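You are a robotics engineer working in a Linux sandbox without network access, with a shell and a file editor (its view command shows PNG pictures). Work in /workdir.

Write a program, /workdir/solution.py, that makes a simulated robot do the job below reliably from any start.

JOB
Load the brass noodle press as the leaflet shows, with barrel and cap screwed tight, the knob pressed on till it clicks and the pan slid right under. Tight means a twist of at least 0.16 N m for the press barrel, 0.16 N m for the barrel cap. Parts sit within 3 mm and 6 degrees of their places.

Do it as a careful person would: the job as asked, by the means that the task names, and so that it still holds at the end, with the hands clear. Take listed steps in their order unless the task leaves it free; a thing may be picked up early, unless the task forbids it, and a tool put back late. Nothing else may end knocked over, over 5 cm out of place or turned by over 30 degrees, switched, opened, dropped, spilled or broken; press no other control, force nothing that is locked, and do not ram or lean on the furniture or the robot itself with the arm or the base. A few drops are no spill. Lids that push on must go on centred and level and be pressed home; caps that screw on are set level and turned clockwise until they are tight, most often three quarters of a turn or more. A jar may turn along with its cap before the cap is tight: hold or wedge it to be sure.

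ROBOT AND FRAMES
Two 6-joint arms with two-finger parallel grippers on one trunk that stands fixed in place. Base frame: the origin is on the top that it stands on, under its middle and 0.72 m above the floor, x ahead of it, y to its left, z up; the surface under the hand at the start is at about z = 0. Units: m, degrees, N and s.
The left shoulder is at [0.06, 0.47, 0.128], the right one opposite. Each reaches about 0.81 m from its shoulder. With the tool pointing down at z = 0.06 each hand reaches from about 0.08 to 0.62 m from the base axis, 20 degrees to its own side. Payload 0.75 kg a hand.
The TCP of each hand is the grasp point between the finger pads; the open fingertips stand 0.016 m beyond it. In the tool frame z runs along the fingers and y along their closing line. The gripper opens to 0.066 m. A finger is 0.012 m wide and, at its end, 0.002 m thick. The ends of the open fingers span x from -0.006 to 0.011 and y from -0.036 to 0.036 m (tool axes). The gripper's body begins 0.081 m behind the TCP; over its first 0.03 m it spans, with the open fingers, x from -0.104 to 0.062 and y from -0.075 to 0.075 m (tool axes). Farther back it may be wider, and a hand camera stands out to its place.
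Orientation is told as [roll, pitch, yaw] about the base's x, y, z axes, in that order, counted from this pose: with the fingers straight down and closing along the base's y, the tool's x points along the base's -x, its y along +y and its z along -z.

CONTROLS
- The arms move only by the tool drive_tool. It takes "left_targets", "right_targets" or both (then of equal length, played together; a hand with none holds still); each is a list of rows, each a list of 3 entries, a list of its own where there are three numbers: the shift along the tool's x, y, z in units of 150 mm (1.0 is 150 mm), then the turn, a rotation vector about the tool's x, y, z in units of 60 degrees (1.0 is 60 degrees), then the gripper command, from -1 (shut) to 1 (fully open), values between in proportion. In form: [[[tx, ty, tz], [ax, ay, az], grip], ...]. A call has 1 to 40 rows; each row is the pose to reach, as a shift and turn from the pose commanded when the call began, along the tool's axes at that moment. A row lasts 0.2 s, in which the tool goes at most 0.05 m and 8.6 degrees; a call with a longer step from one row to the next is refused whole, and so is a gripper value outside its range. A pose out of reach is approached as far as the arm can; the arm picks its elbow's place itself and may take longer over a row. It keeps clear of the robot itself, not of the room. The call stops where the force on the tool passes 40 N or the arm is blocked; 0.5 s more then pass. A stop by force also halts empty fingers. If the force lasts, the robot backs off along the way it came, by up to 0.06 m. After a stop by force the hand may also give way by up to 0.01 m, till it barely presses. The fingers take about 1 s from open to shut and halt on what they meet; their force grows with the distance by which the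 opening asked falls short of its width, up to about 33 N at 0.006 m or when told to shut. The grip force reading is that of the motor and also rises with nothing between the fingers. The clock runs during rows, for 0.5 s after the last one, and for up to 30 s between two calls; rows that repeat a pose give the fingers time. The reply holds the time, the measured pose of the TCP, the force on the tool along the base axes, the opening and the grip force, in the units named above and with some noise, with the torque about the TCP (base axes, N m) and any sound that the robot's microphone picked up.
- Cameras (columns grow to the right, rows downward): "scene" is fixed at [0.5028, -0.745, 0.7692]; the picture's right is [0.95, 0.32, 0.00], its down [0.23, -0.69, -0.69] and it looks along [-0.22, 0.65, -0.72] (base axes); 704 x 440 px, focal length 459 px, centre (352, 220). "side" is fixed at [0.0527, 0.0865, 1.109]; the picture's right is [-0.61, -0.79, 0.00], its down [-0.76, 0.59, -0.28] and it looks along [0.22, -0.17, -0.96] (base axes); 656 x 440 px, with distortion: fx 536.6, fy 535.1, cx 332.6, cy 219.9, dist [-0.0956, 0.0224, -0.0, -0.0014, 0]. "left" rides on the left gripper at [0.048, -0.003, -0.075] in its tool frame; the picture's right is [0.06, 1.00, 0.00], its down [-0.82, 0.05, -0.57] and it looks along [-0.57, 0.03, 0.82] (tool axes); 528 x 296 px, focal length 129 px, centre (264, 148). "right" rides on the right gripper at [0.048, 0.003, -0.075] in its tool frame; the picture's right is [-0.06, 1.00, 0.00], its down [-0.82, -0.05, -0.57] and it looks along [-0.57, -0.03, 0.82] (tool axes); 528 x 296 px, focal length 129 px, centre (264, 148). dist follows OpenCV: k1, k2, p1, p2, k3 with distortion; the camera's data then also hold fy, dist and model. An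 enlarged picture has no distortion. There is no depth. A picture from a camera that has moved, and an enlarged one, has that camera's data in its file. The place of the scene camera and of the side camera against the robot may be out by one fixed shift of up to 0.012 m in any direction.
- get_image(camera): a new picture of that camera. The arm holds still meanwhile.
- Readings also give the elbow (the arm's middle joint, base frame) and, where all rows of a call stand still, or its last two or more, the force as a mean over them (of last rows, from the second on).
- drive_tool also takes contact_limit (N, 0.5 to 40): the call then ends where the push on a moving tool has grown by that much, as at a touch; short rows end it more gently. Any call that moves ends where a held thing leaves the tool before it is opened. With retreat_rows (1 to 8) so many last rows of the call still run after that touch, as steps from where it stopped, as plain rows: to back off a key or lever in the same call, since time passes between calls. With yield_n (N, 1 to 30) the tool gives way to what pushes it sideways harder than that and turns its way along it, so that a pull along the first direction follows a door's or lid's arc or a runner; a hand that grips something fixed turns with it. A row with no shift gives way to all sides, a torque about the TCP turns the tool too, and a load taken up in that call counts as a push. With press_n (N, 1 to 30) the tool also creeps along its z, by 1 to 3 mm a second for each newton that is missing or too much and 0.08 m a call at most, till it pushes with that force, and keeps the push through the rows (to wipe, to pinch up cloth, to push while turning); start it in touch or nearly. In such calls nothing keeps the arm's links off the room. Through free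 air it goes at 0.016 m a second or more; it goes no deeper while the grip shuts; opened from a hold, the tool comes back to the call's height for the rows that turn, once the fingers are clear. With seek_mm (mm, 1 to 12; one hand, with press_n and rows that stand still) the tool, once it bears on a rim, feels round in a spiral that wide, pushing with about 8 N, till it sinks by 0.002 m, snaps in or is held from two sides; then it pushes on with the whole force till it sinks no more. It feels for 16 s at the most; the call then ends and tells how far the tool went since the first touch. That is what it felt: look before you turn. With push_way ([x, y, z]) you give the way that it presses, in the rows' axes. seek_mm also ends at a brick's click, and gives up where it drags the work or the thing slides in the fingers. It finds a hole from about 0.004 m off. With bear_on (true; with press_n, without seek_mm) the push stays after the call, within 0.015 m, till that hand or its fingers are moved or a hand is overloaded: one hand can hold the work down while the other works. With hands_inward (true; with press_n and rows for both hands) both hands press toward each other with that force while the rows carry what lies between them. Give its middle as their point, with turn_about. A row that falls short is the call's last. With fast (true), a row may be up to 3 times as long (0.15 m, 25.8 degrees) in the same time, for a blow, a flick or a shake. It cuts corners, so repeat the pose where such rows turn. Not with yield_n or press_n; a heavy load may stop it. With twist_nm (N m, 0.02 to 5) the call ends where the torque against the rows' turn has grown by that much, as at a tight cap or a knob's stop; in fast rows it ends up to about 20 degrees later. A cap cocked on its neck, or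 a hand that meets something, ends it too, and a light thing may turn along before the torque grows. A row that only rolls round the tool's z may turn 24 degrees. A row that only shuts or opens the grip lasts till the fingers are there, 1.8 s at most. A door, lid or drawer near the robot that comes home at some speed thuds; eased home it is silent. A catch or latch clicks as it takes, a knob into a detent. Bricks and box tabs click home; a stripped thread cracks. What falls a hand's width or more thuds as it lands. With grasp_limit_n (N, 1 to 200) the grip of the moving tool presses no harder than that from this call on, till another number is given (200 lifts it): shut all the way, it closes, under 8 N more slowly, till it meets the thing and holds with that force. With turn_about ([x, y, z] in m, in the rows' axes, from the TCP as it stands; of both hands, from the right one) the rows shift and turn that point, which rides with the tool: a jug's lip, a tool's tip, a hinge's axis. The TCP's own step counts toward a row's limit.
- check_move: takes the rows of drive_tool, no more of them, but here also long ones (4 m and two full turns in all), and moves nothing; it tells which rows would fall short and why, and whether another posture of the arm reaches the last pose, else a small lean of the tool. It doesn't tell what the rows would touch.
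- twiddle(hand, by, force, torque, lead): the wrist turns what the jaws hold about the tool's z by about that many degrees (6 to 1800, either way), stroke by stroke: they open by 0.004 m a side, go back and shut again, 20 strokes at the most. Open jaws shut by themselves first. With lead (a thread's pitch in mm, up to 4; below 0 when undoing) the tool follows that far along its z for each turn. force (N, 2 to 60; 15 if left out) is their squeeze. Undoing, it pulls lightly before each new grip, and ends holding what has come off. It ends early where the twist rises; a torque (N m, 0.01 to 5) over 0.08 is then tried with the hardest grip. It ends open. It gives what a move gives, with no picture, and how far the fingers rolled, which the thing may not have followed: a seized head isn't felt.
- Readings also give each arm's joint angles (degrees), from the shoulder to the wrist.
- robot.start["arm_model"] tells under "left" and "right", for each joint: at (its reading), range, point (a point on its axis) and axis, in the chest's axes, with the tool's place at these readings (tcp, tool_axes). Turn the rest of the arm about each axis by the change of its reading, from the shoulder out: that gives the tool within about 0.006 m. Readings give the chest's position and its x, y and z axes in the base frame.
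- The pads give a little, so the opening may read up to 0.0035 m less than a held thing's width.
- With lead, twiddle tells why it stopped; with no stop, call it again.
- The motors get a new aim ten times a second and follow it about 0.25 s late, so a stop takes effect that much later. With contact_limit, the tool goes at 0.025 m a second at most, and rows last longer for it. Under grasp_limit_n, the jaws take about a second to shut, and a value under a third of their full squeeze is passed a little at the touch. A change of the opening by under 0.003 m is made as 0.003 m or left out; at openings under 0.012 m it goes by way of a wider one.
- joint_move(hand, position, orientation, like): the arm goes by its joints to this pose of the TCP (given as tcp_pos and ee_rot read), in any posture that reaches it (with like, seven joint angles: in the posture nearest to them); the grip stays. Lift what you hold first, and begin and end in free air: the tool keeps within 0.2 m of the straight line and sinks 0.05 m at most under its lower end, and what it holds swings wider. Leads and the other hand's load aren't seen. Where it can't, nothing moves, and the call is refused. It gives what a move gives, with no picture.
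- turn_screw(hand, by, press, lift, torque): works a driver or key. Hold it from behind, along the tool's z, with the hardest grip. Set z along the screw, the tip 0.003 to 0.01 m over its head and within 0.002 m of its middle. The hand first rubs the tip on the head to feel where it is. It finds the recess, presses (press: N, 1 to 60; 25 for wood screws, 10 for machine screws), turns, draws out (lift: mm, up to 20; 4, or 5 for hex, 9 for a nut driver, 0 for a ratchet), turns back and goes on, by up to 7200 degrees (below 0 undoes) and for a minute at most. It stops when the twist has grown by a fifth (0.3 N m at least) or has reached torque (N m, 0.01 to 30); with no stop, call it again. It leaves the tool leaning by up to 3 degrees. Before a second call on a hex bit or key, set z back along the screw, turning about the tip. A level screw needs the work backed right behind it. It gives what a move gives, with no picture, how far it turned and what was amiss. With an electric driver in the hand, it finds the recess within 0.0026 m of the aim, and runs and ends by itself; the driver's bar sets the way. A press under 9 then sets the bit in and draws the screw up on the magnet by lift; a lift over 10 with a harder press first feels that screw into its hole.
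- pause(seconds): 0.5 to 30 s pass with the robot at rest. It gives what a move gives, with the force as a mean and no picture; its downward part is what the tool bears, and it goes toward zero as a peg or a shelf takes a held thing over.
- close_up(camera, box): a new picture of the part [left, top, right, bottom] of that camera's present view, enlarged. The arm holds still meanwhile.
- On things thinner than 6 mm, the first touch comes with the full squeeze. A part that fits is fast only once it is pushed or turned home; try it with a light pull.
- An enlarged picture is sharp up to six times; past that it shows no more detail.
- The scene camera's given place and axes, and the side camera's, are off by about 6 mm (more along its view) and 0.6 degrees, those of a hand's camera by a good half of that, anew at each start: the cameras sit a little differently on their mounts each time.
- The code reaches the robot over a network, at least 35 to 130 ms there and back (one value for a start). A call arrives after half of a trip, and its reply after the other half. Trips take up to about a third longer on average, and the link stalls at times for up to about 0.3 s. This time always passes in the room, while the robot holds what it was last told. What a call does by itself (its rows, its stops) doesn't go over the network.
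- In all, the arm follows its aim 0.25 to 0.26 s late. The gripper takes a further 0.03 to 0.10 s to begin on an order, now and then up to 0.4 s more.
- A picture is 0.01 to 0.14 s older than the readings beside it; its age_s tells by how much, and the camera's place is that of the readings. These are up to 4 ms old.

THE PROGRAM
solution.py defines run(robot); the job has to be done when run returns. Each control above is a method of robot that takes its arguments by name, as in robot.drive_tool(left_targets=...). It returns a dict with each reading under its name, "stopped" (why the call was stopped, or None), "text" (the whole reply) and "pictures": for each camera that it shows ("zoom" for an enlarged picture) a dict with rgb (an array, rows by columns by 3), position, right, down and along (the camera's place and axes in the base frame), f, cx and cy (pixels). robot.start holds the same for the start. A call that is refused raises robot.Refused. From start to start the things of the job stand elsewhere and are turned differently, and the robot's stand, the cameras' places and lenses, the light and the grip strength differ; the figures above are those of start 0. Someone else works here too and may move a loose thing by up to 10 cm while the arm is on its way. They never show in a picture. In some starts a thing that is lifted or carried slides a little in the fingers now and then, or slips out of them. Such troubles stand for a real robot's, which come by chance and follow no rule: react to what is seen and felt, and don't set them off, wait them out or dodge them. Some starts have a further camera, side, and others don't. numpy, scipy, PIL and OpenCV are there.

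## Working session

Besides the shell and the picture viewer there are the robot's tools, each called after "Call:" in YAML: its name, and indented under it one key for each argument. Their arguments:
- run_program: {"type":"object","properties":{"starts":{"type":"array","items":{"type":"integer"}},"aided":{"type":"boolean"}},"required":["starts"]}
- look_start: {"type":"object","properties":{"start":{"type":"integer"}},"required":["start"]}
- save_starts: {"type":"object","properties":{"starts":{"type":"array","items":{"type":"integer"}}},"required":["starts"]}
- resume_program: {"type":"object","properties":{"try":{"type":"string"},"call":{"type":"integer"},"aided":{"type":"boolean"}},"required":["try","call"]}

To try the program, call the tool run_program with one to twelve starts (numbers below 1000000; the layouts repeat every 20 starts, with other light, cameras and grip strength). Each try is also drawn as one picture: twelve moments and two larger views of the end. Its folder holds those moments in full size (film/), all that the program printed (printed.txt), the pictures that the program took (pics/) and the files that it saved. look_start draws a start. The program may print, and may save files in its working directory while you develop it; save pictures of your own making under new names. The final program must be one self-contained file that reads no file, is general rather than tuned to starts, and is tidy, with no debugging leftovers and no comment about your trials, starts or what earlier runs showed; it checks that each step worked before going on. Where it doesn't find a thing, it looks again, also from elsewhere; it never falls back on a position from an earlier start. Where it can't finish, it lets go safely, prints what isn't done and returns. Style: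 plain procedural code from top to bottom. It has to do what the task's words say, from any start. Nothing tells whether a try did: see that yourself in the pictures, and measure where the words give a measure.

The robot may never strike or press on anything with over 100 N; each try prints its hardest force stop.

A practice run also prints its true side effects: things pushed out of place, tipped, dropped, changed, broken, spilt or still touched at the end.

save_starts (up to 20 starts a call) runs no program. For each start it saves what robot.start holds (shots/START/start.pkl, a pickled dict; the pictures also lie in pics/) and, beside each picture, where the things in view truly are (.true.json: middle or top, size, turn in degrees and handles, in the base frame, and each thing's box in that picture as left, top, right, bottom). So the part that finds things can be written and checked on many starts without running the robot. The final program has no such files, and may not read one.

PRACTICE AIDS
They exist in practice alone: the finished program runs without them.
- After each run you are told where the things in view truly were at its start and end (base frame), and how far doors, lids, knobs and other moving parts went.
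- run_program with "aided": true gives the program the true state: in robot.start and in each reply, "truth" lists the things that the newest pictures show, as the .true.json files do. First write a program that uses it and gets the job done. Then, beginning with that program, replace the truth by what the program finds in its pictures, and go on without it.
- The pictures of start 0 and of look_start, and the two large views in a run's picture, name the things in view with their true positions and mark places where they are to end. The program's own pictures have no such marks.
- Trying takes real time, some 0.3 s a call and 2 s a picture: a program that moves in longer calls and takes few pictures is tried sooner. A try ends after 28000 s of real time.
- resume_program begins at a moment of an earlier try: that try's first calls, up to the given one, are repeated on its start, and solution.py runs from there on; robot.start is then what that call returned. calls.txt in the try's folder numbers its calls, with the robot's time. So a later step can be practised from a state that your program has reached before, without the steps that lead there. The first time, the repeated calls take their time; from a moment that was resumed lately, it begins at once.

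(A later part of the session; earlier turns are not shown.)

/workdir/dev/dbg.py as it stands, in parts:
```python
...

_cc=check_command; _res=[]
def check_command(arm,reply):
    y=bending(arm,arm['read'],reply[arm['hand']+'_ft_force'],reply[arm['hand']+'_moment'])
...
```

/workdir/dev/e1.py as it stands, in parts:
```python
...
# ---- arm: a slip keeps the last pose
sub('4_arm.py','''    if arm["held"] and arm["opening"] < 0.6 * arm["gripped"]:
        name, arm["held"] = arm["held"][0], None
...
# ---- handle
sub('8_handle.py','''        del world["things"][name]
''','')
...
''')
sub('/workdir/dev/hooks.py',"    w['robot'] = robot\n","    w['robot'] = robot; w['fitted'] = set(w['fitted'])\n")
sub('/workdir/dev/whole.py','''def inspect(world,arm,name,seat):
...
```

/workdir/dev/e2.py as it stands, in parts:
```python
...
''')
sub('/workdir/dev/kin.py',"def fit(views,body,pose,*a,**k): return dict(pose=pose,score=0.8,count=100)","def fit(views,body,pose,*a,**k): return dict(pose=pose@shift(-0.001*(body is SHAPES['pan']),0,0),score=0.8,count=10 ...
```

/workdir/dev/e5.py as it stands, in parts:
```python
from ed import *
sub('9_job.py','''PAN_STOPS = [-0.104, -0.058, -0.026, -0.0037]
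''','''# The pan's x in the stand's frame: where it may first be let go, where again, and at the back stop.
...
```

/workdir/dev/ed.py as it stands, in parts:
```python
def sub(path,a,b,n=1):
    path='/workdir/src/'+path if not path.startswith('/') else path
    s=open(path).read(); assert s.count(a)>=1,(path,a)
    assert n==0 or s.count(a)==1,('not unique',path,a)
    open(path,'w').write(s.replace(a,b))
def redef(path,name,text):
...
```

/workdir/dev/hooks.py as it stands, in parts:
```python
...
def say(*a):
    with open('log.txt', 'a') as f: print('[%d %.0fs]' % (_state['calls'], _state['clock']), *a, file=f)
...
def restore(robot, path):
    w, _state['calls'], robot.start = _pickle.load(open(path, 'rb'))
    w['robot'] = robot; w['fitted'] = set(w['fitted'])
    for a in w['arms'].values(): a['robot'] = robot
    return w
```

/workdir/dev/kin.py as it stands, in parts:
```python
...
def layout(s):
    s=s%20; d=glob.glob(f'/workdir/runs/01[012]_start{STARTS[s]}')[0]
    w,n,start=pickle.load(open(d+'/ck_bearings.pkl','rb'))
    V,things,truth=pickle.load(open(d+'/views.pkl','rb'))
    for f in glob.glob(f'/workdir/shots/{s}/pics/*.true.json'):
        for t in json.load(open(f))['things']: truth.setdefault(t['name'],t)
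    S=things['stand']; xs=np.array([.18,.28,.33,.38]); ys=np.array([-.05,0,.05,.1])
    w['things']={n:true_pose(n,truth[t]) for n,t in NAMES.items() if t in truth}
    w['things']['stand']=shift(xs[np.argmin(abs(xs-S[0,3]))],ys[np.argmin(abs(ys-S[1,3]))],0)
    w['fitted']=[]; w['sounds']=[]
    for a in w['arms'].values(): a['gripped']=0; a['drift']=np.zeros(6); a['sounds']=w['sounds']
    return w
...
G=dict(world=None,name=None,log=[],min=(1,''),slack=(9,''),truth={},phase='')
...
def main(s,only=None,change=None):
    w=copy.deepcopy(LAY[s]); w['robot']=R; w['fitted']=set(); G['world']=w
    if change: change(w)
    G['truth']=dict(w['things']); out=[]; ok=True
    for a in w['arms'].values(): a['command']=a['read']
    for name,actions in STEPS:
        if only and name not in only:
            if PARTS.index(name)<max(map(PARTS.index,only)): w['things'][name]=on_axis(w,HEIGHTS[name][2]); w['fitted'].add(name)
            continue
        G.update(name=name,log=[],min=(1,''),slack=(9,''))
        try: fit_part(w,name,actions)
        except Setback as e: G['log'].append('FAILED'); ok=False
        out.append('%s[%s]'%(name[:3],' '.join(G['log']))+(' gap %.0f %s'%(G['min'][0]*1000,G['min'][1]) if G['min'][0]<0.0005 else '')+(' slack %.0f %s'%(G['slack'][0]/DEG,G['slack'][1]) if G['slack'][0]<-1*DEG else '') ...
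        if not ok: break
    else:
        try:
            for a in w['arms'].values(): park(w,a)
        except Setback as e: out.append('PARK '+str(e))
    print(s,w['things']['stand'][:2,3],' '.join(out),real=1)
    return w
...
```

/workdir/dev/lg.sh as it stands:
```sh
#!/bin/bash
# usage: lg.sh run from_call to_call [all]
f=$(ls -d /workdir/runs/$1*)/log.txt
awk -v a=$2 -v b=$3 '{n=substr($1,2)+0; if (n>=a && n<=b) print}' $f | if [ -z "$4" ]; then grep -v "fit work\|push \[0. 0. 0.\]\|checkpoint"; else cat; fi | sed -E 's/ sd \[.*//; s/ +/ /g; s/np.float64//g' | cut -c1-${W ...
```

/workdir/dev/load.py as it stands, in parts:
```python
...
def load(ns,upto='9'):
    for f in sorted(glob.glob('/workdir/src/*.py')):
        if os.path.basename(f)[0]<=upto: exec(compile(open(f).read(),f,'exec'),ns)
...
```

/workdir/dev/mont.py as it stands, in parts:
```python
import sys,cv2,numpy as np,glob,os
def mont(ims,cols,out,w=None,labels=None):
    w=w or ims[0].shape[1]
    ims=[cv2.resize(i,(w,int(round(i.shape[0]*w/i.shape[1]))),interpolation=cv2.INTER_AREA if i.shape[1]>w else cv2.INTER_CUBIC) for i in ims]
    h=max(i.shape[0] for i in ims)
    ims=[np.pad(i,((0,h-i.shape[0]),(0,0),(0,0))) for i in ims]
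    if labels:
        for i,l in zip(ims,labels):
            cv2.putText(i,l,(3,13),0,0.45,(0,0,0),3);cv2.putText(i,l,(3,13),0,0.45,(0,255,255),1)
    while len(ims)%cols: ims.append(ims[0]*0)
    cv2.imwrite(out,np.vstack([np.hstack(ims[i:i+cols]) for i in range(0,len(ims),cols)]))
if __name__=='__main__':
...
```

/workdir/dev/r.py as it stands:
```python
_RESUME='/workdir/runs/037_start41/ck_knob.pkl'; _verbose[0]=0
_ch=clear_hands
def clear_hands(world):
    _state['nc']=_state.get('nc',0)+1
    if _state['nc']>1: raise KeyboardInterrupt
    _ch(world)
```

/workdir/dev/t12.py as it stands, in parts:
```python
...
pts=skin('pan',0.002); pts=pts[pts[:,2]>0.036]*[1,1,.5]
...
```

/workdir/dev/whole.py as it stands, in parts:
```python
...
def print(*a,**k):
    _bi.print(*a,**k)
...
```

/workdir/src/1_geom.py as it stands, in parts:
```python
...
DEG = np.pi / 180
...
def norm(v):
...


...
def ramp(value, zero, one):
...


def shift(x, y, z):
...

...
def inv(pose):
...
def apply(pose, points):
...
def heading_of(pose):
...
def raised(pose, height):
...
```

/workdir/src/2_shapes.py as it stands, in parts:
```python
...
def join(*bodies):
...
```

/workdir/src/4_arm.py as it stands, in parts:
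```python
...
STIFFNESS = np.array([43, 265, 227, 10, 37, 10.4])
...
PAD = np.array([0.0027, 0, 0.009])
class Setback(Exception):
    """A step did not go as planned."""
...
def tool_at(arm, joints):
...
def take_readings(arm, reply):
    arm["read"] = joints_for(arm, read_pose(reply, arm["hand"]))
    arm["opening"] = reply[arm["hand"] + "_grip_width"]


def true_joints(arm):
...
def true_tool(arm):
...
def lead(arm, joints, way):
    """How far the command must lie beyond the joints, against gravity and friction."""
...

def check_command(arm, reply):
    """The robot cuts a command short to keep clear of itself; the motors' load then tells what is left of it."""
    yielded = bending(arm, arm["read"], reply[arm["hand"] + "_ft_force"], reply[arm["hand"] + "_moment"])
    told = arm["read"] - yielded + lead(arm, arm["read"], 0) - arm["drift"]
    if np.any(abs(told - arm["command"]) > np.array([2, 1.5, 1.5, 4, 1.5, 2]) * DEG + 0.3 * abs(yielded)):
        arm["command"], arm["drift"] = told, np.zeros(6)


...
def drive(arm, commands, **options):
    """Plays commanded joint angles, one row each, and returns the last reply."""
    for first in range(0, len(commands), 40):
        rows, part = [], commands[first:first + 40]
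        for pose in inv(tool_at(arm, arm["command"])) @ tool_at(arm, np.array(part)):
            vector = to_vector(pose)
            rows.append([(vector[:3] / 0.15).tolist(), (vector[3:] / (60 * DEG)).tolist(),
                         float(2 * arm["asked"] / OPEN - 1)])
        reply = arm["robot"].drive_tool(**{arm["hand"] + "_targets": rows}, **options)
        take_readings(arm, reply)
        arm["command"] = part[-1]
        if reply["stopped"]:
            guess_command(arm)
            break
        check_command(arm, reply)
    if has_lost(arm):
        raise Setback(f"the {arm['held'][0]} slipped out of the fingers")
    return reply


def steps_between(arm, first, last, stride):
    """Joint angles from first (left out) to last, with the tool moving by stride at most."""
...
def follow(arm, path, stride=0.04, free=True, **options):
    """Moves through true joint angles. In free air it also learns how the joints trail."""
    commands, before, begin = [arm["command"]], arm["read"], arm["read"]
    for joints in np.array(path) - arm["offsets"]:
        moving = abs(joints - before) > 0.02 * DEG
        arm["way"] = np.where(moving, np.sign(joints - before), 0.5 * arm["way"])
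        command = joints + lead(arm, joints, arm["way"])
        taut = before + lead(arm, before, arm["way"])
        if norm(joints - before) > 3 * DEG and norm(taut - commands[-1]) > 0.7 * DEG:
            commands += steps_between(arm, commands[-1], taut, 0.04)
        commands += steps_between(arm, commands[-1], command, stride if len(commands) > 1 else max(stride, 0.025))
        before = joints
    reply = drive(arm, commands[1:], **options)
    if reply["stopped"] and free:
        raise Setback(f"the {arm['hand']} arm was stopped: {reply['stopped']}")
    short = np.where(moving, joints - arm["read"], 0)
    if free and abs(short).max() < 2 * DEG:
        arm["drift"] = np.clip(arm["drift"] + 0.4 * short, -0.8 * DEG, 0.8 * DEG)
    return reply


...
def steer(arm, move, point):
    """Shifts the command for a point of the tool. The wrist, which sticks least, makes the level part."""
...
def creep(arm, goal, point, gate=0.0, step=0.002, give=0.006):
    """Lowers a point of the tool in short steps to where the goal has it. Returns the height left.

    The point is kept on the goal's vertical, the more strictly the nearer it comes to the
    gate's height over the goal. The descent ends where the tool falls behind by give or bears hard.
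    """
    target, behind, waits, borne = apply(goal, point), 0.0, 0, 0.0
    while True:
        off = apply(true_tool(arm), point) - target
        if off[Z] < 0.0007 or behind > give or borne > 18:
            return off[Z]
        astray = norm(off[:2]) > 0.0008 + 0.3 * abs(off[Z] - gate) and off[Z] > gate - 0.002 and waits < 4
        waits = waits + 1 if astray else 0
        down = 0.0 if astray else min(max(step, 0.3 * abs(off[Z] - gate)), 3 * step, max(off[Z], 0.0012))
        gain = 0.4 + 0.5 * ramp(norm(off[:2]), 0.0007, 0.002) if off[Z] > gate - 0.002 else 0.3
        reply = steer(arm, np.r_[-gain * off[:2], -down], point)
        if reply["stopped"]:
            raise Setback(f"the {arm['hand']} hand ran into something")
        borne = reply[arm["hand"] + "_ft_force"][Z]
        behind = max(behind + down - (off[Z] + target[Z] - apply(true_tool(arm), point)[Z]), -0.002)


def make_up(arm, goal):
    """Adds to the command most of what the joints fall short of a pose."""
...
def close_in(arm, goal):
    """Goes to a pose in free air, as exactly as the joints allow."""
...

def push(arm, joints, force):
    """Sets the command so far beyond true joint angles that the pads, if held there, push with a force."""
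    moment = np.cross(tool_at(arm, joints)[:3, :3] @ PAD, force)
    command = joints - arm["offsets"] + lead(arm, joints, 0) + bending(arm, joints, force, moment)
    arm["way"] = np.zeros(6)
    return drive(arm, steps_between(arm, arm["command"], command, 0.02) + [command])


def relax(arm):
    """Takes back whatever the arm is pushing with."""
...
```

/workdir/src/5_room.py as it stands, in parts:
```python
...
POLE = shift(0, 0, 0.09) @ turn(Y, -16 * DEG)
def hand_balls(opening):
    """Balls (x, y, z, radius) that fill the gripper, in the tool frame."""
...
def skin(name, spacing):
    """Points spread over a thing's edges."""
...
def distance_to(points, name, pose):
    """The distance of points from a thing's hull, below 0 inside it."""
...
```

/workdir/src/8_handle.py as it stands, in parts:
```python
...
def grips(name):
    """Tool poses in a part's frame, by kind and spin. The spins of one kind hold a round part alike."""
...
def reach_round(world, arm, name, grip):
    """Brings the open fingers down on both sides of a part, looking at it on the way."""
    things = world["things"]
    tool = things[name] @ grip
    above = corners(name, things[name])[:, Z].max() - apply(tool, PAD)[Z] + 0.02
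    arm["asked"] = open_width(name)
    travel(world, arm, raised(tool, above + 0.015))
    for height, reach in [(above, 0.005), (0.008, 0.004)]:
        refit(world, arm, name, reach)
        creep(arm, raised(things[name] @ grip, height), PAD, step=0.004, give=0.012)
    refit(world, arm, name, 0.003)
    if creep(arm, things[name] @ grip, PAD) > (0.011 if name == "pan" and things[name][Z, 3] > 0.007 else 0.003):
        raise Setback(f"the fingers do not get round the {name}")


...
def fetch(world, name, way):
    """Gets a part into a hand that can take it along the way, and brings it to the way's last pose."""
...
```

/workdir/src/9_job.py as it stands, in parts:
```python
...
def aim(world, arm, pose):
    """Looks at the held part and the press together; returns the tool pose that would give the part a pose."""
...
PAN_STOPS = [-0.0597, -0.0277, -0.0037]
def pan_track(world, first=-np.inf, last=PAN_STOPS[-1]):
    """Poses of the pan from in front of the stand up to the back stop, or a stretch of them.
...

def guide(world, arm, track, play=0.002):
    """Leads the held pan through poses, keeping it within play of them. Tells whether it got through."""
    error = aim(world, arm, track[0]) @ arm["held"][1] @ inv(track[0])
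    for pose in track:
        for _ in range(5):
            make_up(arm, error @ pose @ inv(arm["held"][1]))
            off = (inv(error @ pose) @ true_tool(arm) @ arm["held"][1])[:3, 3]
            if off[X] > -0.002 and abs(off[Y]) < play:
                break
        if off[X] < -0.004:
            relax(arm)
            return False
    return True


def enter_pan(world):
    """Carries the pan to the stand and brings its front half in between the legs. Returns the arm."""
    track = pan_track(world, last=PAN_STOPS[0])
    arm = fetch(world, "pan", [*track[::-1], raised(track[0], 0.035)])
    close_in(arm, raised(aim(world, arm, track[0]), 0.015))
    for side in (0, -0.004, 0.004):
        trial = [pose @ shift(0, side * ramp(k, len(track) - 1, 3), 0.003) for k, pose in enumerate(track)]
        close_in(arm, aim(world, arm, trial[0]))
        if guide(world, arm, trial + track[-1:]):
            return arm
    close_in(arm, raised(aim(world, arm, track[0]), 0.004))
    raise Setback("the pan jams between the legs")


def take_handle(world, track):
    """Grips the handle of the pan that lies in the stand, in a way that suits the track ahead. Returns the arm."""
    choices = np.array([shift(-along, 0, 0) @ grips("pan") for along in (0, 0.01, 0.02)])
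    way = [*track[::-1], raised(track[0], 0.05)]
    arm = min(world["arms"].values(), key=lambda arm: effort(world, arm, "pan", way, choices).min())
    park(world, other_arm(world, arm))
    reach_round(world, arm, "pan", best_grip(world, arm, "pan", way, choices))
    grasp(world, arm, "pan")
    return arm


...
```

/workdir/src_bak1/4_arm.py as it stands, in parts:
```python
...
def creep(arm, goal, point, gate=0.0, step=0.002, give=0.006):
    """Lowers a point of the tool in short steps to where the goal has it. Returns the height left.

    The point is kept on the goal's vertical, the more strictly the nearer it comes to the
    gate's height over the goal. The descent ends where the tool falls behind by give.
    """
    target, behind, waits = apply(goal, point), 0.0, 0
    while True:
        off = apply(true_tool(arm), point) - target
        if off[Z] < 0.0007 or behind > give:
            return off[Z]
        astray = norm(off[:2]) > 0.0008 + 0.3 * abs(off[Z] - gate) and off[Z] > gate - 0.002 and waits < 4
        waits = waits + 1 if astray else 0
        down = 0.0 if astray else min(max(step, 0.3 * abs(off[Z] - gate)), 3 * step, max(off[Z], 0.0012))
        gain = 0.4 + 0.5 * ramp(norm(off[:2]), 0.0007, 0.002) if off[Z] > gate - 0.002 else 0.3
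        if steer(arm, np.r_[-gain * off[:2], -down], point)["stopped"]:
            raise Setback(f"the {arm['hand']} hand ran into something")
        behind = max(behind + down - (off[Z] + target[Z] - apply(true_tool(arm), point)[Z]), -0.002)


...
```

```bash
cd /workdir/dev && cat t12.py | head -30; cat > t14.py <<'EOF'
import pickle,glob,sys
import numpy as np
exec(''.join(open(f).read() for f in sorted(glob.glob('/workdir/src/*.py'))))
np.set_printoptions(precision=1,suppress=True,linewidth=200)
LAY=pickle.load(open('/workdir/dev/layouts.pkl','rb'))
print([(i,*np.round(w['things']['stand'][:2,3],2)) for i,w in enumerate(LAY)])
p=[70.2,54.2,27.7,98.,19.2,-11.1,-2.5]
def keep(P,op):
    balls=hand_balls(op); pts=apply(P,balls[:,:3])*1000; R=balls[:,3]*1000
    r=norm(pts[...,:2]-[p[5],0]); z=pts[...,2]
    prof=np.array([(p[0],0),(p[0],p[1]),(p[2],p[3]),(0,p[3])]); q=np.stack([r,z],-1); d=[]
    for a,b in zip(prof[:-1],prof[1:]):
        s=np.clip((q-a)@(b-a)/((b-a)@(b-a)),0,1); d.append(norm(q-a-s[...,None]*(b-a)))
    d=np.min(d,0); inside=(z<p[3])&(r<np.interp(z,[0,p[1],p[3]],[p[0],p[0],p[2]])); d=np.where(inside,-d,d)
    loc=apply(inv(POLE),pts/1000)*1000; dp=np.where(loc[...,2]>0,norm(loc[...,:2]-[p[6],0])-p[4],99)
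    return (np.minimum(d,dp)-R).min(-1)
if __name__=='__main__':
  w=LAY[1]; S=w['things']['stand']; rim=skin('pan',0.004); rim=rim[rim[:,2]>0.036]*[1,1,.5]
  for T in pan_track(w):
    L=inv(S)@T; G=grips('pan')[:,0]
    print(L[:2,3]*1000,'%.0f'%(heading_of(L)/DEG),'legs %.1f pole %.1f'%(distance_to(apply(T,rim),'stand',S).min()*1000,distance_to(apply(T,rim),'pole foot',np.eye(4)).min()*1000),'shut',keep(raised(T,0.003)@G[[2,3,4,13,14,15]],0.014),'open',keep(T@G[[2,3,4,13,14,15]],0.034))
EOF
python3 t14.py
```

```text
import kin
from kin import *
w=copy.deepcopy(LAY[1]); w['fitted']=set()
arm=w['arms']['right']
pts=skin('pan',0.002); pts=pts[pts[:,2]>0.036]*[1,1,.5]
for xy in [(0.18,-0.05),(0.18,0.0),(0.18,-0.1),(0.23,0),(0.23,0.05),(0.28,0)]:
  S=w['things']['stand']=shift(*xy,0); print(xy,real=1)
  for n in PARTS[:-1]: w['things'][n]=on_axis(w,HEIGHTS[n][2])
  t0=time.time(); track=pan_track(w); print(time.time()-t0,real=1)
  for t in track:
    choices=grips('pan')[:,0]
    J=joints_for(arm,t@choices)
    g=clearance(w,arm,J,hand_balls(open_width('pan')),['pan'])*1000
    print('%4.0f %3.0f %3.0f'%(*((inv(S)@t)[:2,3]*1000),heading_of(t)/DEG),'[%4.1f %4.1f]'%tuple(distance_to(apply(t,pts),*th).min()*1000 for th in [('stand',S),('pole foot',np.eye(4))]),' '.join('%3.0f'%v for v in g[:12]),'|',' '.join('%3.0f'%v for v in g[12:]),real=1)
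[(0, np.float64(0.38), np.float64(0.05)), (1, np.float64(0.18), np.float64(-0.05)), (2, np.float64(0.33), np.float64(0.0)), (3, np.float64(0.33), np.float64(0.1)), (4, np.float64(0.38), np.float64(-0.05)), (5, np.float64(0.33), np.float64(0.0)), (6, np.float64(0.33), np.float64(0.0)), (7, np.float64(0.33), np.float64(-0.05)), (8, np.float64(0.28), np.float64(-0.05)), (9, np.float64(0.33), np.float64(-0.05)), (10, np.float64(0.33), np.float64(0.0)), (11, np.float64(0.33), np.float64(-0.05)), (12, np.float64(0.33), np.float64(0.0)), (13, np.float64(0.38), np.float64(-0.05)), (14, np.float64(0.38), np.float64(-0.05)), (15, np.float64(0.38), np.float64(-0.05)), (16, np.float64(0.33), np.float64(0.1)), (17, np.float64(0.38), np.float64(-0.05)), (18, np.float64(0.33), np.float64(0.0)), (19, np.float64(0.33), np.float64(0.0))]
[-115.7  -41. ] 15 legs 18.4 pole 11.6 shut [14.2 13.9 14.5 13.8 14.6 13.7] open [ 9.3  9.6 10.   7.8  9.1  9.5]
[-107.7  -35. ] 21 legs 8.3 pole 12.3 shut [16.8 16.1 17.2 16.1 16.5 16.2] open [10.7 11.6 12.   9.4 10.5 11.5]
[-99.7 -26. ] 27 legs 3.0 pole 11.2 shut [17.4 16.5 17.9 16.6 16.7 16.7] open [10.7 11.6 12.1  9.4 10.5 11.5]
[-91.7 -20. ] 24 legs 3.1 pole 8.0 shut [11.8 12.  11.7 13.1 11.6 12.6] open [6.2 6.3 6.3 6.1 6.2 6.2]
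[-83.7 -12. ] 18 legs 2.9 pole 4.1 shut [ 6.9  1.1 -1.4  7.6  4.5 -0.3] open [-2.2 -3.1 -4.2 -1.8 -2.2 -3. ]
[-75.7  -7. ] 12 legs 2.6 pole 6.8 shut [ 1.   0.5 -8.   1.8  1.3 -2.7] open [-8.  -8.5 -9.2 -7.  -7.6 -8.2]
[-67.7  -4. ] 7 legs 2.2 pole 11.6 shut [-0.5 -1.3 -2.9  0.8 -0.  -0.8] open [-7.9 -8.7 -9.6 -6.4 -7.4 -8.2]
[-59.7  -3. ] 6 legs 1.9 pole 11.3 shut [4.2 3.1 1.2 5.6 4.7 3.6] open [-2.4 -3.7 -5.7 -0.8 -1.8 -3.1]
[-51.7  -2. ] 4 legs 1.8 pole 10.6 shut [ 8.6  6.6  4.6 10.6  9.2  7.3] open [ 2.6  0.6 -1.5  5.2  3.2  1.3]
[-43.7  -1. ] 2 legs 2.1 pole 11.4 shut [13.7 11.6  9.5 16.2 12.  10.9] open [ 8.8  6.6  4.6 11.8  9.7  7.6]
[-35.7   0. ] 0 legs 3.0 pole 13.5 shut [19.8 17.7 15.4 22.   9.4  3.9] open [16.1 14.  11.2 19.2  9.   3.8]
[-27.7   0. ] 0 legs 3.0 pole 19.5 shut [27.1 24.9 21.8 27.8 13.6  5.1] open [23.8 21.2 18.  26.9 13.1  4.9]
[-19.7   0. ] 0 legs 3.0 pole 25.9 shut [34.6 31.9 28.8 34.  18.6  7.6] open [31.5 28.6 25.4 33.3 18.   7.3]
[-11.7   0. ] 0 legs 3.0 pole 32.5 shut [42.1 39.2 35.7 40.5 24.2 11.3] open [39.3 36.1 32.4 39.8 23.5 10.9]
[-3.7  0. ] 0 legs 3.0 pole 39.4 shut [49.7 46.6 42.6 47.2 30.1 15.9] open [47.  43.8 39.5 46.4 29.5 15.4]
```

```bash
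cd /workdir/dev && python3 - <<'EOF'
from ed import *
redef('4_arm.py','check_command','')
redef('4_arm.py','bending','')
redef('4_arm.py','push','''
def push(arm, joints, force):
    """Sets the command so far beyond true joint angles that the pads, if held there, push with a force."""
    pads = apply(tool_at(arm, joints + 1e-4 * np.eye(7, 6)), [PAD])[:, 0]
    command = joints - arm["offsets"] + lead(arm, joints, 0) + (pads[:6] - pads[6]) / 1e-4 @ force / STIFFNESS
    arm["way"] = np.zeros(6)
    return drive(arm, steps_between(arm, arm["command"], command, 0.02) + [command])
''')
sub('4_arm.py','''        if reply["stopped"]:
            guess_command(arm)
            break
        check_command(arm, reply)
''','''        lag = abs(arm["command"] - arm["read"] - lead(arm, arm["read"], 0))
        # To keep clear of itself the robot cuts commands short; the joints then lag with no force to show for it.
        if reply["stopped"] or (lag[1:3].max() > 2 * DEG and norm(arm["force"]) < 9):
            guess_command(arm)
        if reply["stopped"]:
            break
''')
sub('4_arm.py','''    arm["opening"] = reply[arm["hand"] + "_grip_width"]
''','''    arm["opening"], arm["force"] = reply[arm["hand"] + "_grip_width"], np.array(reply[arm["hand"] + "_ft_force"])
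''')
sub('4_arm.py','''    if free and abs(short).max() < 2 * DEG:
        arm["drift"] = np.clip(arm["drift"] + 0.4 * short, -0.8 * DEG, 0.8 * DEG)
''','''    if free and abs(short).max() > 2 * DEG and norm(arm["force"]) < 9:
        guess_command(arm)
        reply = follow(arm, [path[-1]], stride, False)
    elif free:
        arm["drift"] = np.clip(arm["drift"] + 0.4 * short, -0.8 * DEG, 0.8 * DEG)
''')
sub('4_arm.py','''    target, behind, waits, borne = apply(goal, point), 0.0, 0, 0.0
''','''    target, behind, waits = apply(goal, point), 0.0, 0
''')
sub('4_arm.py','or borne > 18:','or arm["force"][Z] > 18:')
sub('4_arm.py','''        reply = steer(arm, np.r_[-gain * off[:2], -down], point)
        if reply["stopped"]:
            raise Setback(f"the {arm['hand']} hand ran into something")
        borne = reply[arm["hand"] + "_ft_force"][Z]
''','''        if steer(arm, np.r_[-gain * off[:2], -down], point)["stopped"]:
            raise Setback(f"the {arm['hand']} hand ran into something")
''')
redef('9_job.py','guide','''
def guide(world, arm, track, play=0.002):
    """Leads the held pan through poses, keeping it within play of them, as far as it will go.

    Returns the true joint angles at the beginning and at each pose that it has reached.
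    """
    error, trail = aim(world, arm, track[0]) @ arm["held"][1] @ inv(track[0]), [true_joints(arm)]
    for pose in track:
        for _ in range(5):
            make_up(arm, error @ pose @ inv(arm["held"][1]))
            off = (inv(error @ pose) @ true_tool(arm) @ arm["held"][1])[:3, 3]
            if (off[X] > -0.002 and abs(off[Y]) < play) or norm(arm["force"]) > 18:
                break
        if off[X] < -0.004 or norm(arm["force"]) > 18:
            relax(arm)
            break
        trail.append(true_joints(arm))
    return trail
''')
redef('9_job.py','enter_pan','''
def enter_pan(world):
    """Carries the pan to the stand and brings its front half in between the legs. Returns the arm."""
    *track, last = pan_track(world, last=PAN_STOPS[0])
    track = [raised(pose, 0.01) for pose in [*track, last]] + [raised(last, 0.002)]
    arm = fetch(world, "pan", [*track[::-1], raised(track[0], 0.025)])
    close_in(arm, raised(aim(world, arm, track[0]), 0.008))
    for side in (0, -0.004, 0.004):
        trial = [pose @ shift(0, side * ramp(k, len(track) - 2, 3), 0) for k, pose in enumerate(track)]
        close_in(arm, aim(world, arm, trial[0]))
        trail = guide(world, arm, trial)
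        if len(trail) >= len(trial):
            return arm
        follow(arm, trail[::-1], 0.01, free=False)
    raise Setback("the pan jams between the legs")
''')
sub('9_job.py','shift(-along, 0, 0) @ grips("pan")','shift(-along, 0, 0.004) @ grips("pan")')
sub('8_handle.py','(0.011 if name == "pan" and things[name][Z, 3] > 0.007 else 0.003)','(0.007 if name == "pan" else 0.003)')
s=open('dbg.py').read(); s=s[:s.index('\n_cc=check_command')]+'''
_gc=guess_command
def guess_command(arm):
    st=[s.name for s in _tb.extract_stack(limit=9)][:-1]
    if arm['command'] is not None and 'reset_command' not in st: say('  RESYNC',arm['hand'],(arm['command']-arm['read']-lead(arm,arm['read'],0))/DEG,arm['force'],'at',true_tool(arm)[:3,3]*1000,st)
    _gc(arm)
'''
open('dbg.py','w').write(s)
sub('/workdir/dev/hooks.py',"    for a in w['arms'].values(): a['robot'] = robot","    for a in w['arms'].values(): a['robot'] = robot; a.setdefault('force', np.zeros(3))")
sub('/workdir/dev/kin.py',"a['gripped']=0;","a['gripped']=0;") 
sub('/workdir/dev/kin.py',"    for a in w['arms'].values(): a['command']=a['read']","    for a in w['arms'].values(): a['command']=a['read']; a['force']=np.zeros(3)")
EOF
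cd .. && sed -i 's/_verbose\[0\]=0/_verbose[0]=2/' dev/r.py && ./build.sh dev/dbg.py dev/whole.py dev/r.py; cd dev; python3 kin.py "[1,3,8,10,16]" pan
```

```text
1 [ 0.18 -0.05] pan[r-8 gr7@152 gr0@-60 gr7@-28]
3 [0.33 0.1 ] pan[r15 gr15@34] slack -6 let_go/slide_pan
8 [ 0.28 -0.05] pan[r-8 gr7@67 gr0@-60] gap -2 let_go/slide_pan
10 [0.33 0.  ] pan[r8>(0.14,0.06,0) gr7@226 r-23 gr23@-190 gr15@-28]
16 [0.33 0.1 ] pan[r23 gr22@-4]
```

Call:
resume_program:
  try: "037_start41"
  call: 673
  aided: true

```text
start 41: the program did not end by itself; ended at 743 s after 121 calls; force stops 0; side effects: none; picture: runs/044_start41/film.png
truly, at the start (base frame, m): die cup middle [0.183, 0.201, 0.009], turned 157.0 degrees; pandan dough middle [0.039, -0.082, 0.023], turned -102.0 degrees; piston middle [0.124, 0.083, 0.044], turned 42.0 degrees; catch pan middle [0.332, -0.373, 0.02], turned 180.0 degrees; press barrel middle [0.311, 0.057, 0.026], turned 93.0 degrees; barrel cap middle [0.024, -0.2, 0.009], turned 178.0 degrees; push knob middle [0.14, -0.241, 0.016], turned 57.0 degrees; leaflet middle [0.479, -0.05, 0.133], turned -87.0 degrees; flat dough saucer middle [0.09, 0.25, 0.003], turned -90.0 degrees; colander middle [0.47, 0.39, 0.063], turned -82.0 degrees
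truly, at the end (base frame, m): piston middle [0.18, -0.049, 0.182], turned 39.0 degrees; catch pan middle [0.152, -0.051, 0.034], turned -90.0 degrees; press barrel middle [0.18, -0.05, 0.13], turned 135.0 degrees; barrel cap middle [0.18, -0.05, 0.169], turned 145.0 degrees; push knob middle [0.18, -0.049, 0.23], turned 59.0 degrees; colander middle [0.47, 0.39, 0.063], turned -82.0 degrees; flat dough saucer middle [0.09, 0.25, 0.003], turned -90.0 degrees
Setback: the pan does not seem to be right under the press.
Setback: the right arm has no place to look from.
Traceback (most recent call last):
  File "solution.py", line 2056, in run
    try: _run(_Robot(robot))
         ~~~~^^^^^^^^^^^^^^^
  File "solution.py", line 1894, in run
    fit_part(world, name, actions)
    ~~~~~~~~^^^^^^^^^^^^^^^^^^^^^^
  File "solution.py", line 2024, in fit_part
    _fit_part(world,name,actions)
    ~~~~~~~~~^^^^^^^^^^^^^^^^^^^^
  File "solution.py", line 1875, in fit_part
    clear_hands(world)
    ~~~~~~~~~~~^^^^^^^
  File "solution.py", line 2064, in clear_hands
    if _state['nc']>1: raise KeyboardInterrupt
                       ^^^^^^^^^^^^^^^^^^^^^^^
KeyboardInterrupt
```

```bash
cd /workdir && W=260 dev/lg.sh 044_start41 673 900 | grep -v " steer " | cut -c1-230 | head -120; ls runs/044_start41/
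```

```text
[673 640s] ===== pan cpu 0
[673 640s] PLAN pan right 14 14.999999999999998 None 0.2s
[674 644s] RESYNC right [-1.57 -5.7 5.2 -0.07 -0. 1.74] [6. 1.3 0.7] at [ 353. -395.63 161.21] ['slide_pan', 'enter_pan', 'fetch', 'take', 'travel', 'follow', 'drive', 'drive']
[674 644s] RESYNC right [-0. 0. -0. -0. 0. 0.] [6. 1.3 0.7] at [ 353. -395.63 161.21] ['fit_part', 'fit_part', 'slide_pan', 'enter_pan', 'fetch', 'take', 'travel', 'follow']
[676 645s] fit pan 0.65 n139 moved [-0.32 3.93 -2.02] [ 0.26 0.01 -0.11]
[678 647s] fit pan 0.67 n98 moved [ 0.08 -2.47 1.43] [-0.09 -0.36 0.08]
[682 650s] creep [-3.82 1.99 11.38] -> [ 1.45 0.17 -0.48] rot [-0.78 -0.46 0.32] in 4 elbow 127
[683 650s] fit pan 0.83 n92 moved [ 0.02 -1.38 0.62] [-0.1 -0.28 0.23]
[688 654s] creep [ 1.82 1.51 25.24] -> [ 0.21 -0.39 0.59] rot [-1.14 0.3 -0.02] in 5 elbow 129
[689 654s] fit pan 0.78 n138 moved [-0.31 -0.77 0.89] [-0.32 0.27 -0.29]
[693 657s] creep [0.07 0.24 8.07] -> [-0.25 0.55 0.48] rot [-0.83 0.03 0.25] in 4 elbow 130
[694 658s] GRASP pan right opening 13.4 est [ 149.7 -322.59 21.14] truth ([0.33, -0.373, 0.02], 0, 180.0) tilt 6
[695 660s] at [ 147.83 -347.57 39.52] [ 0.13 -0.56 -90.87] [0.1, 1.1, -5.8]
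[697 667s] at [-119.01 -42.18 44.09] [-0.46 -1.34 14.03] [1.2, -4.5, -1.9]
[701 668s] at [-115.25 -45.48 29.11] [-0.62 -0.38 13.2 ] [-0.4, 0.1, 1.3]
[702 669s] at [-113.19 -46.35 28.16] [-0.88 0.2 13.12] [-0.1, -2.3, -3.1]
[703 670s] at [-112.95 -46.69 28.69] [-1.16 0.88 13.25] [0.6, -4.1, -4.3]
[704 670s] at [-112.53 -45.2 30.38] [-1.05 0.79 13.34] [-0.2, -1.6, -4.6]
[705 671s] at [-112.51 -44.47 31.28] [-0.94 0.71 13.03] [-0.2, 0.1, -5.2]
[709 673s] at [-111.19 -42.72 20.35] [-0.39 -0.54 13.85] [0.8, -0.5, 0.4]
[710 674s] at [-111.21 -46.08 20.1 ] [-1.21 -0.45 13.79] [1.2, -5.4, -2.8]
[711 674s] at [-111.93 -43.73 22.77] [-1.11 -0.43 14.2 ] [0.0, -2.3, -4.1]
[712 675s] at [-112.25 -41.49 23.69] [-0.85 -0.09 14.19] [1.1, -2.7, -3.0]
[713 676s] at [-111.66 -40.67 24.04] [-0.69 0.24 13.78] [-0.5, -0.9, -4.5]
[717 677s] at [-111.81 -40.41 25.11] [-0.63 0.37 13.5 ] [-0.7, 2.9, -4.7]
[718 678s] at [-107.2 -34.15 25.88] [-0.31 0.14 17.69] [0.2, 5.7, -4.4]
[719 679s] at [-105.21 -32.67 27.3 ] [-0.14 -0.13 18.99] [-0.9, 7.4, -3.8]
[720 679s] at [-104.23 -34.77 27.31] [-0.35 -0.06 19.2 ] [-0.8, 8.1, -4.4]
[721 680s] at [-98.24 -29.65 26.98] [-0.25 -0.03 23.79] [-1.6, 5.5, -3.5]
[722 681s] at [-98.56 -30.12 26.84] [-0.73 0.38 25.31] [-1.4, 0.7, -3.2]
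[723 682s] at [-98.61 -30.11 27.04] [-0.73 0.38 25.41] [-1.8, -4.0, -3.3]
[724 682s] at [-98.67 -29.03 27.94] [-0.61 0.31 25.41] [-1.5, -5.2, -2.5]
[725 683s] at [-91.42 -25.75 29.11] [-0.3 -0.44 25.91] [-0.2, -3.6, -1.0]
[726 684s] at [-86.95 -22.6 28.86] [-0.14 -0.3 24.3 ] [-0.8, -6.1, -1.8]
[727 685s] at [-80.57 -16.52 26.87] [-0.07 -0.08 19. ] [0.4, -5.8, -2.1]
[728 686s] <drive_tool> right hand out of reach, approached as far as the arm can: row 1 (row 1: the arm would meet the robot's body; short by 0.009 m and 4.0 degrees) keys=[]
[728 686s] RESYNC right [-0.87 2.22 -3.11 0.36 1.53 3.21] [ 0. -5.7 -2.2] at [ 35.39 -85.25 60.18] ['fit_part', 'fit_part', 'slide_pan', 'enter_pan', 'guide', 'make_up', 'drive', 'drive']
[728 686s] at [-78.95 -14.46 26.44] [-0.43 0.05 17.02] [0.0, -5.7, -2.2]
[729 686s] at [-72.95 -10.79 25.82] [-0.68 0.02 12.84] [0.2, -7.8, -2.2]
[730 687s] at [-66.24 -7.59 26.39] [-0.44 -0.05 8.14] [0.4, -5.6, -2.9]
[731 688s] at [-64.56 -5.95 25.54] [-0.38 0.26 6.93] [0.1, -7.1, -0.8]
[732 689s] at [-59.45 -5.33 27.16] [-0.39 -0.05 4.14] [0.6, -7.2, -2.0]
[733 690s] at [-56.73 -5.26 26.58] [-0.69 -0.07 3.76] [-0.1, -6.9, -1.4]
[734 690s] at [-55. -2.48 23.34] [-0.19 -0.04 3.43] [0.0, -1.7, -0.2]
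[735 691s] at [-55.18 -3.33 20.55] [-0.19 -0.05 3.32] [0.3, 0.7, 1.0]
[739 693s] at [-54.59 -3.91 16.39] [-0.3 -0.08 3.41] [-0.1, -2.9, 0.4]
[740 694s] at [-54.37 -4.08 15.49] [-0.31 -0.09 3.11] [-1.1, -4.5, 4.5]
[741 694s] at [-49.77 -3.05 15.16] [-0.42 0.11 1.92] [-1.0, -7.3, 3.2]
[742 695s] at [-42.43 -3.54 14.73] [-0.43 0.31 0.32] [-1.3, -3.2, 3.9]
[743 696s] at [-40.27 -1.94 14.92] [-0.33 0.22 0.02] [-2.2, -8.2, 2.2]
[744 697s] at [-34.16 -1.31 15.16] [-0.32 -0.18 -0.28] [-1.5, -7.9, 1.5]
[745 698s] at [-26.61 -1.45 14.92] [-0.2 0.03 -0.28] [-1.5, -3.5, 2.0]
[746 698s] at [-23.03 -1.64 14.91] [-0.19 0.04 -0.28] [-0.8, -4.0, -0.3]
[750 704s] fit pan 0.72 n123 moved [-0.3 -0.09 -1.13] [ 0.03 -0.13 -0.05]
[755 708s] creep [-0.56 1.14 15.59] -> [-0.11 -0.46 -0.27] rot [-0.23 0.41 -0.19] in 5 elbow 97
[756 708s] fit pan 0.75 n121 moved [ 0.4 -0. 0.42] [0.17 0.05 0.03]
[761 712s] creep [-0.53 -0.32 21.39] -> [ 0.11 -0.77 -1.06] rot [-0.5 0.13 -0.29] in 5 elbow 99
[762 712s] fit pan 0.72 n92 moved [ 0.28 -0.11 0.56] [-0.13 0.04 0.19]
[766 715s] creep [-0.2 -0.44 6.32] -> [-0.35 0.3 -0.08] rot [-0.37 0.08 -0.5 ] in 4 elbow 99
[767 716s] GRASP pan right opening 13.4 est [-46.64 -1.76 34.75] truth ([0.128, -0.052, 0.034], 0, -90.0) tilt 7
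[771 718s] at [-22.33 -2.66 15.21] [-0.42 -0.12 -0.11] [-1.3, -2.9, 3.7]
[772 718s] at [-22.33 -2.66 15.21] [-0.42 -0.12 -0.11] [-1.0, -3.7, 3.2]
[773 719s] at [-22.49 -1.76 14.49] [-0.41 0.28 0.39] [-3.1, -0.9, 7.6]
[774 720s] at [-11.11 -2.55 14.92] [-0.39 0.19 -0.31] [-0.3, -1.6, -1.4]
[775 721s] at [-9.64 -0.54 14.39] [ 0.1 -0.01 -0.25] [-2.3, 4.8, 5.9]
[776 722s] at [ 0.27 -1.64 14.72] [ 0.02 -0.09 -0.46] [-0.9, 5.7, 0.3]
[780 723s] at [ 1.22 -1.91 16.74] [-0.02 -0.64 -0.11] [-1.1, 1.8, 3.1]
[781 724s] at [ 0.99 -2.26 15.85] [-0.42 0.16 0.44] [-0.5, -3.9, -1.2]
[782 725s] at [ 0.92 -2.16 15.8 ] [-0.42 0.26 0.44] [-0.3, -4.6, -0.7]
[783 725s] at [ 1.05 -2.14 15.94] [-0.32 0.36 0.15] [-0.9, -6.6, -2.3]
[784 726s] at [ 1.34 -2.07 16.79] [-0.22 0.06 -0.04] [0.2, -5.6, -0.7]
[789 729s] fit pan 0.53 n103 moved [-2.65 1.08 -0.51] [ 0.02 -0.06 0.7 ]
[789 729s] fit pan 0.59 n115 moved [-0.48 -1.09 -0.09] [-0.02 -0.01 -0.02]
[789 729s] INSPECT pan True [-1.32 -1. 16.28] 0.2 truth ([0.152, -0.051, 0.034], 0, -90.0)
[789 729s] PRINT Setback: the pan does not seem to be right under the press.
[794 743s] PRINT Setback: the right arm has no place to look from.
calls.txt
film
film.png
log.txt
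ov_001_779_work_52.jpg
ov_002_779_work_52.jpg
ov_003_779_work_52.jpg
ov_004_779_work_66.jpg
ov_005_779_work_66.jpg
ov_006_779_work_66.jpg
ov_007_787_work_76.jpg
ov_008_789_pan_53.jpg
ov_009_789_pan_53.jpg
ov_010_789_pan_53.jpg
ov_011_789_pan_59.jpg
ov_012_789_pan_59.jpg
ov_013_789_pan_59.jpg
pics
printed.txt
solution.py
```

```bash
cd /workdir && W=200 dev/lg.sh 037_start43 425 480 ; W=200 dev/lg.sh 037_start43 860 930; ls runs/037_start43 | grep ov_ | tr '\n' ' '
```

```text
[434 399s] creep [-0.13 1.22 33.88] -> [ 0.44 0.84 24.07] rot [-0.74 -0.4 0.45] in 13 elbow 108
[445 406s] creep [-0.01 0.18 6.41] -> [-0.51 0.37 0.31] rot [-0.04 -0.06 0.28] in 3 elbow 105
[459 415s] creep [-0.1 0.59 35.35] -> [-0.48 0.08 19.33] rot [-0.98 -0.66 -0.37] in 11 elbow 109
[463 418s] PRINT Setback: the piston does not go into its place.
[474 433s] creep [-0.11 0.32 17.07] -> [-0.31 -0.04 7.9 ] rot [-0.26 0.38 0.38] in 5 elbow 84
[883 817s] fit pan 0.69 n75 moved [ 0.15 0.89 -0.01] [-0.02 -0. 0.38]
[883 817s] fit pan 0.72 n54 moved [-0.19 2.03 -0.02] [-0.01 0. 0.17]
[883 817s] INSPECT pan True [-4.02 2.47 11.99] 0.2 truth ([0.302, 0.102, 0.034], 0, -90.0)
[883 817s] PRINT Setback: the pan does not seem to be right under the press.
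[892 839s] fit pan 0.69 n238 moved [ 0.64 -0.36 1.06] [-0.04 0.24 -0.14]
[892 839s] INSPECT pan True [-3.38 2.12 13.05] 0.1 truth ([0.302, 0.102, 0.034], 0, -90.0)
[894 847s] fit pan 0.48 n82 moved [-0.29 -1.73 0.33] [ 0.04 -0.23 0.11]
[898 850s] creep [ 0.18 2.14 14.11] -> [-0.56 0.06 -0.33] rot [-0.28 0.37 -0.13] in 4 elbow 104
[899 850s] fit pan 0.55 n88 moved [-0.08 -0.69 0.83] [-0.07 -0.19 -0.32]
[904 854s] creep [-0.39 0.28 23.74] -> [-0.12 0.06 -0.1 ] rot [-0.19 0.51 0.4 ] in 5 elbow 105
[905 854s] fit pan 0.51 n107 moved [-0.14 0.01 0.29] [ 0.02 -0.06 0.45]
[909 858s] creep [0.05 0.68 7.69] -> [ 0.53 -0.22 -0.49] rot [-0.21 0.45 -0.1 ] in 4 elbow 106
[910 860s] GRASP pan left opening 13.4 est [-28.01 -0.46 34.34] truth ([0.301, 0.101, 0.034], 0, -89.0) tilt 15
[927 870s] fit pan 0.54 n108 moved [0.1 2.49 0.04] [-0.01 -0.02 0.49]
[927 870s] fit pan 0.55 n112 moved [-0.22 0.53 -0.01] [-0. -0.03 0.73]
[927 870s] INSPECT pan True [-3.99 0.28 13.53] 0.3 truth ([0.302, 0.1, 0.034], 0, -90.0)
[927 870s] DONE pan truth ([0.302, 0.1, 0.034], 0, -90.0)
[928 878s] PRINT The press is loaded.
[928 878s] END cpu 94
ov_001_441_work_84.jpg ov_002_441_work_84.jpg ov_003_441_work_84.jpg ov_004_448_work_85.jpg ov_005_448_work_85.jpg ov_006_448_work_85.jpg ov_007_461_work_82.jpg ov_008_462_work_87.jpg ov_009_462_work_87.jpg ov_010_462_work_87.jpg ov_011_865_work_65.jpg ov_012_865_work_65.jpg ov_013_865_work_65.jpg ov_014_873_work_63.jpg ov_015_873_work_63.jpg ov_016_873_work_63.jpg ov_017_881_work_73.jpg ov_018_883_pan_68.jpg ov_019_883_pan_68.jpg ov_020_883_pan_68.jpg ov_021_883_pan_71.jpg ov_022_883_pan_71.jpg ov_023_883_pan_71.jpg 
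```

```bash
cd /workdir && W=200 dev/lg.sh 037_start43 330 424; W=200 dev/lg.sh 037_start43 474 560; python3 dev/mont.py 3 600 runs/037_start43/ov_00[1-9]*.jpg
```

```text
[340 328s] stroke 156 deg, twist max 0.71 last [0.44 0.24 0.26 0.39 0.71]
[341 331s] DONE barrel truth ([0.33, 0.1, 0.13], 0, 150.0)
[341 331s] ===== piston cpu 36
[341 331s] PLAN piston left 18 45.0 None 0.7s
[343 335s] fit piston 0.94 n199 moved [ 1.51 -2.7 0.53] [-0.22 0.06 0.22]
[345 336s] fit piston 0.97 n187 moved [0.35 1.21 0.97] [-0.54 -0.04 1.72]
[349 339s] creep [ 1.04 -1.93 17.99] -> [-0.67 0.9 -0.21] rot [ 1.43 0.33 -1.82] in 4 elbow 51
[350 339s] fit piston 0.97 n265 moved [-0.15 0.34 0.26] [-0.25 -0.1 -1.01]
[356 344s] creep [-0.42 0.25 27.61] -> [ 0.28 -0.07 -1.61] rot [ 1.46 0.05 -0.56] in 6 elbow 55
[357 344s] fit piston 0.95 n342 moved [-0.25 -0.14 -0.34] [ 0.07 -0.01 -1.12]
[361 348s] creep [0.52 0.16 6.73] -> [-0.23 -0.14 0.58] rot [1.22 0.44 0.57] in 4 elbow 55
[362 349s] GRASP piston left opening 8.5 est [-133.36 -311.84 46.56] truth ([0.196, -0.21, 0.044], 0, -26.0) tilt 44
[372 358s] creep [0.36 1.83 6.02] -> [ 0.03 -0.85 0.18] rot [-0.4 -0.32 0.04] in 3 elbow 105
[386 368s] creep [ 0.48 -0.61 36.3 ] -> [ 0.2 -0.82 19.29] rot [-0.45 -1.08 -0.27] in 11 elbow 108
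[397 374s] creep [2.15 0.41 5.65] -> [-1.04 -0.17 -0.95] rot [-0.11 0.11 -0.08] in 3 elbow 105
[407 381s] creep [-0.71 0. 34.45] -> [-0.6 -0.3 26.96] rot [-0.43 -0.59 0.13] in 7 elbow 107
[418 388s] creep [-1.64 -0.26 6.68] -> [-0.23 1.07 -1.8 ] rot [ 0.04 -0.23 -0.13] in 3 elbow 105
[474 433s] creep [-0.11 0.32 17.07] -> [-0.31 -0.04 7.9 ] rot [-0.26 0.38 0.38] in 5 elbow 84
[497 461s] SURVEY {'piston': ([141.0, 81.0, 45.0], 0)} stand [330.89 97.31]
[497 461s] PLAN piston left 13 7.499999999999999 None 0.8s
[499 471s] fit piston 0.89 n144 moved [-0.14 -2.59 0.09] [-0.43 0.25 -0.8 ]
[501 472s] fit piston 0.94 n251 moved [-0.12 0.13 0.62] [-0.29 -0.04 -0.83]
[505 476s] creep [-0.63 0.24 12.31] -> [-0.53 0.22 -0.38] rot [0.61 0.23 0.81] in 4 elbow 104
[506 476s] fit piston 0.94 n265 moved [0.21 0.2 0.23] [-0.12 -0.07 -1.03]
[512 481s] creep [-0.67 -0.12 27.58] -> [-0.35 -0.86 -0.14] rot [ 0.6 -0. 2.03] in 6 elbow 107
[513 481s] fit piston 0.95 n287 moved [-0.2 -0.13 0.37] [-0.05 0. -1.56]
[517 484s] creep [-0.18 -0.79 7.49] -> [-0.11 -0.46 0.11] rot [0.62 0.06 3.52] in 4 elbow 108
[518 486s] GRASP piston left opening 8.7 est [-189.88 -19.1 46.4 ] truth ([0.141, 0.083, 0.044], 0, -144.0) tilt 8
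[528 496s] creep [-1.06 0.41 6.05] -> [-0.75 0.03 -0.66] rot [-0.12 -0.07 -0.05] in 3 elbow 64
[544 507s] creep [-1.12 0.41 35.09] -> [ 0.07 -0.82 -1.06] rot [ 0.33 -0.38 0.1 ] in 13 elbow 72
[552 511s] fit piston 0.86 n251 moved [ 0.53 -0.5 -0.32] [ 0.03 -0.12 -0.21]
[552 511s] fit piston 0.86 n251 moved [-0.26 0.04 -2.6 ] [-0.26 0.22 -0.2 ]
[552 511s] INSPECT piston True [ 0.53 -0.5 137.68] 0.1 truth ([0.33, 0.1, 0.182], 0, -127.0)
[552 511s] DONE piston truth ([0.33, 0.1, 0.182], 0, -127.0)
[552 511s] ===== cap cpu 57
[552 511s] PLAN cap left 12 0.0 None 0.9s
[554 516s] fit cap 0.86 n139 moved [-0.34 -0.24 1.85] [-0.05 -0.09 -1.74]
[556 518s] fit cap 0.76 n134 moved [-0.82 -0.43 -0.18] [-0.07 0.11 1.7 ]
[560 522s] creep [ 1.84 1.36 15.06] -> [-0.21 -0.11 0.29] rot [-0.47 0.46 -1.31] in 4 elbow 45
```

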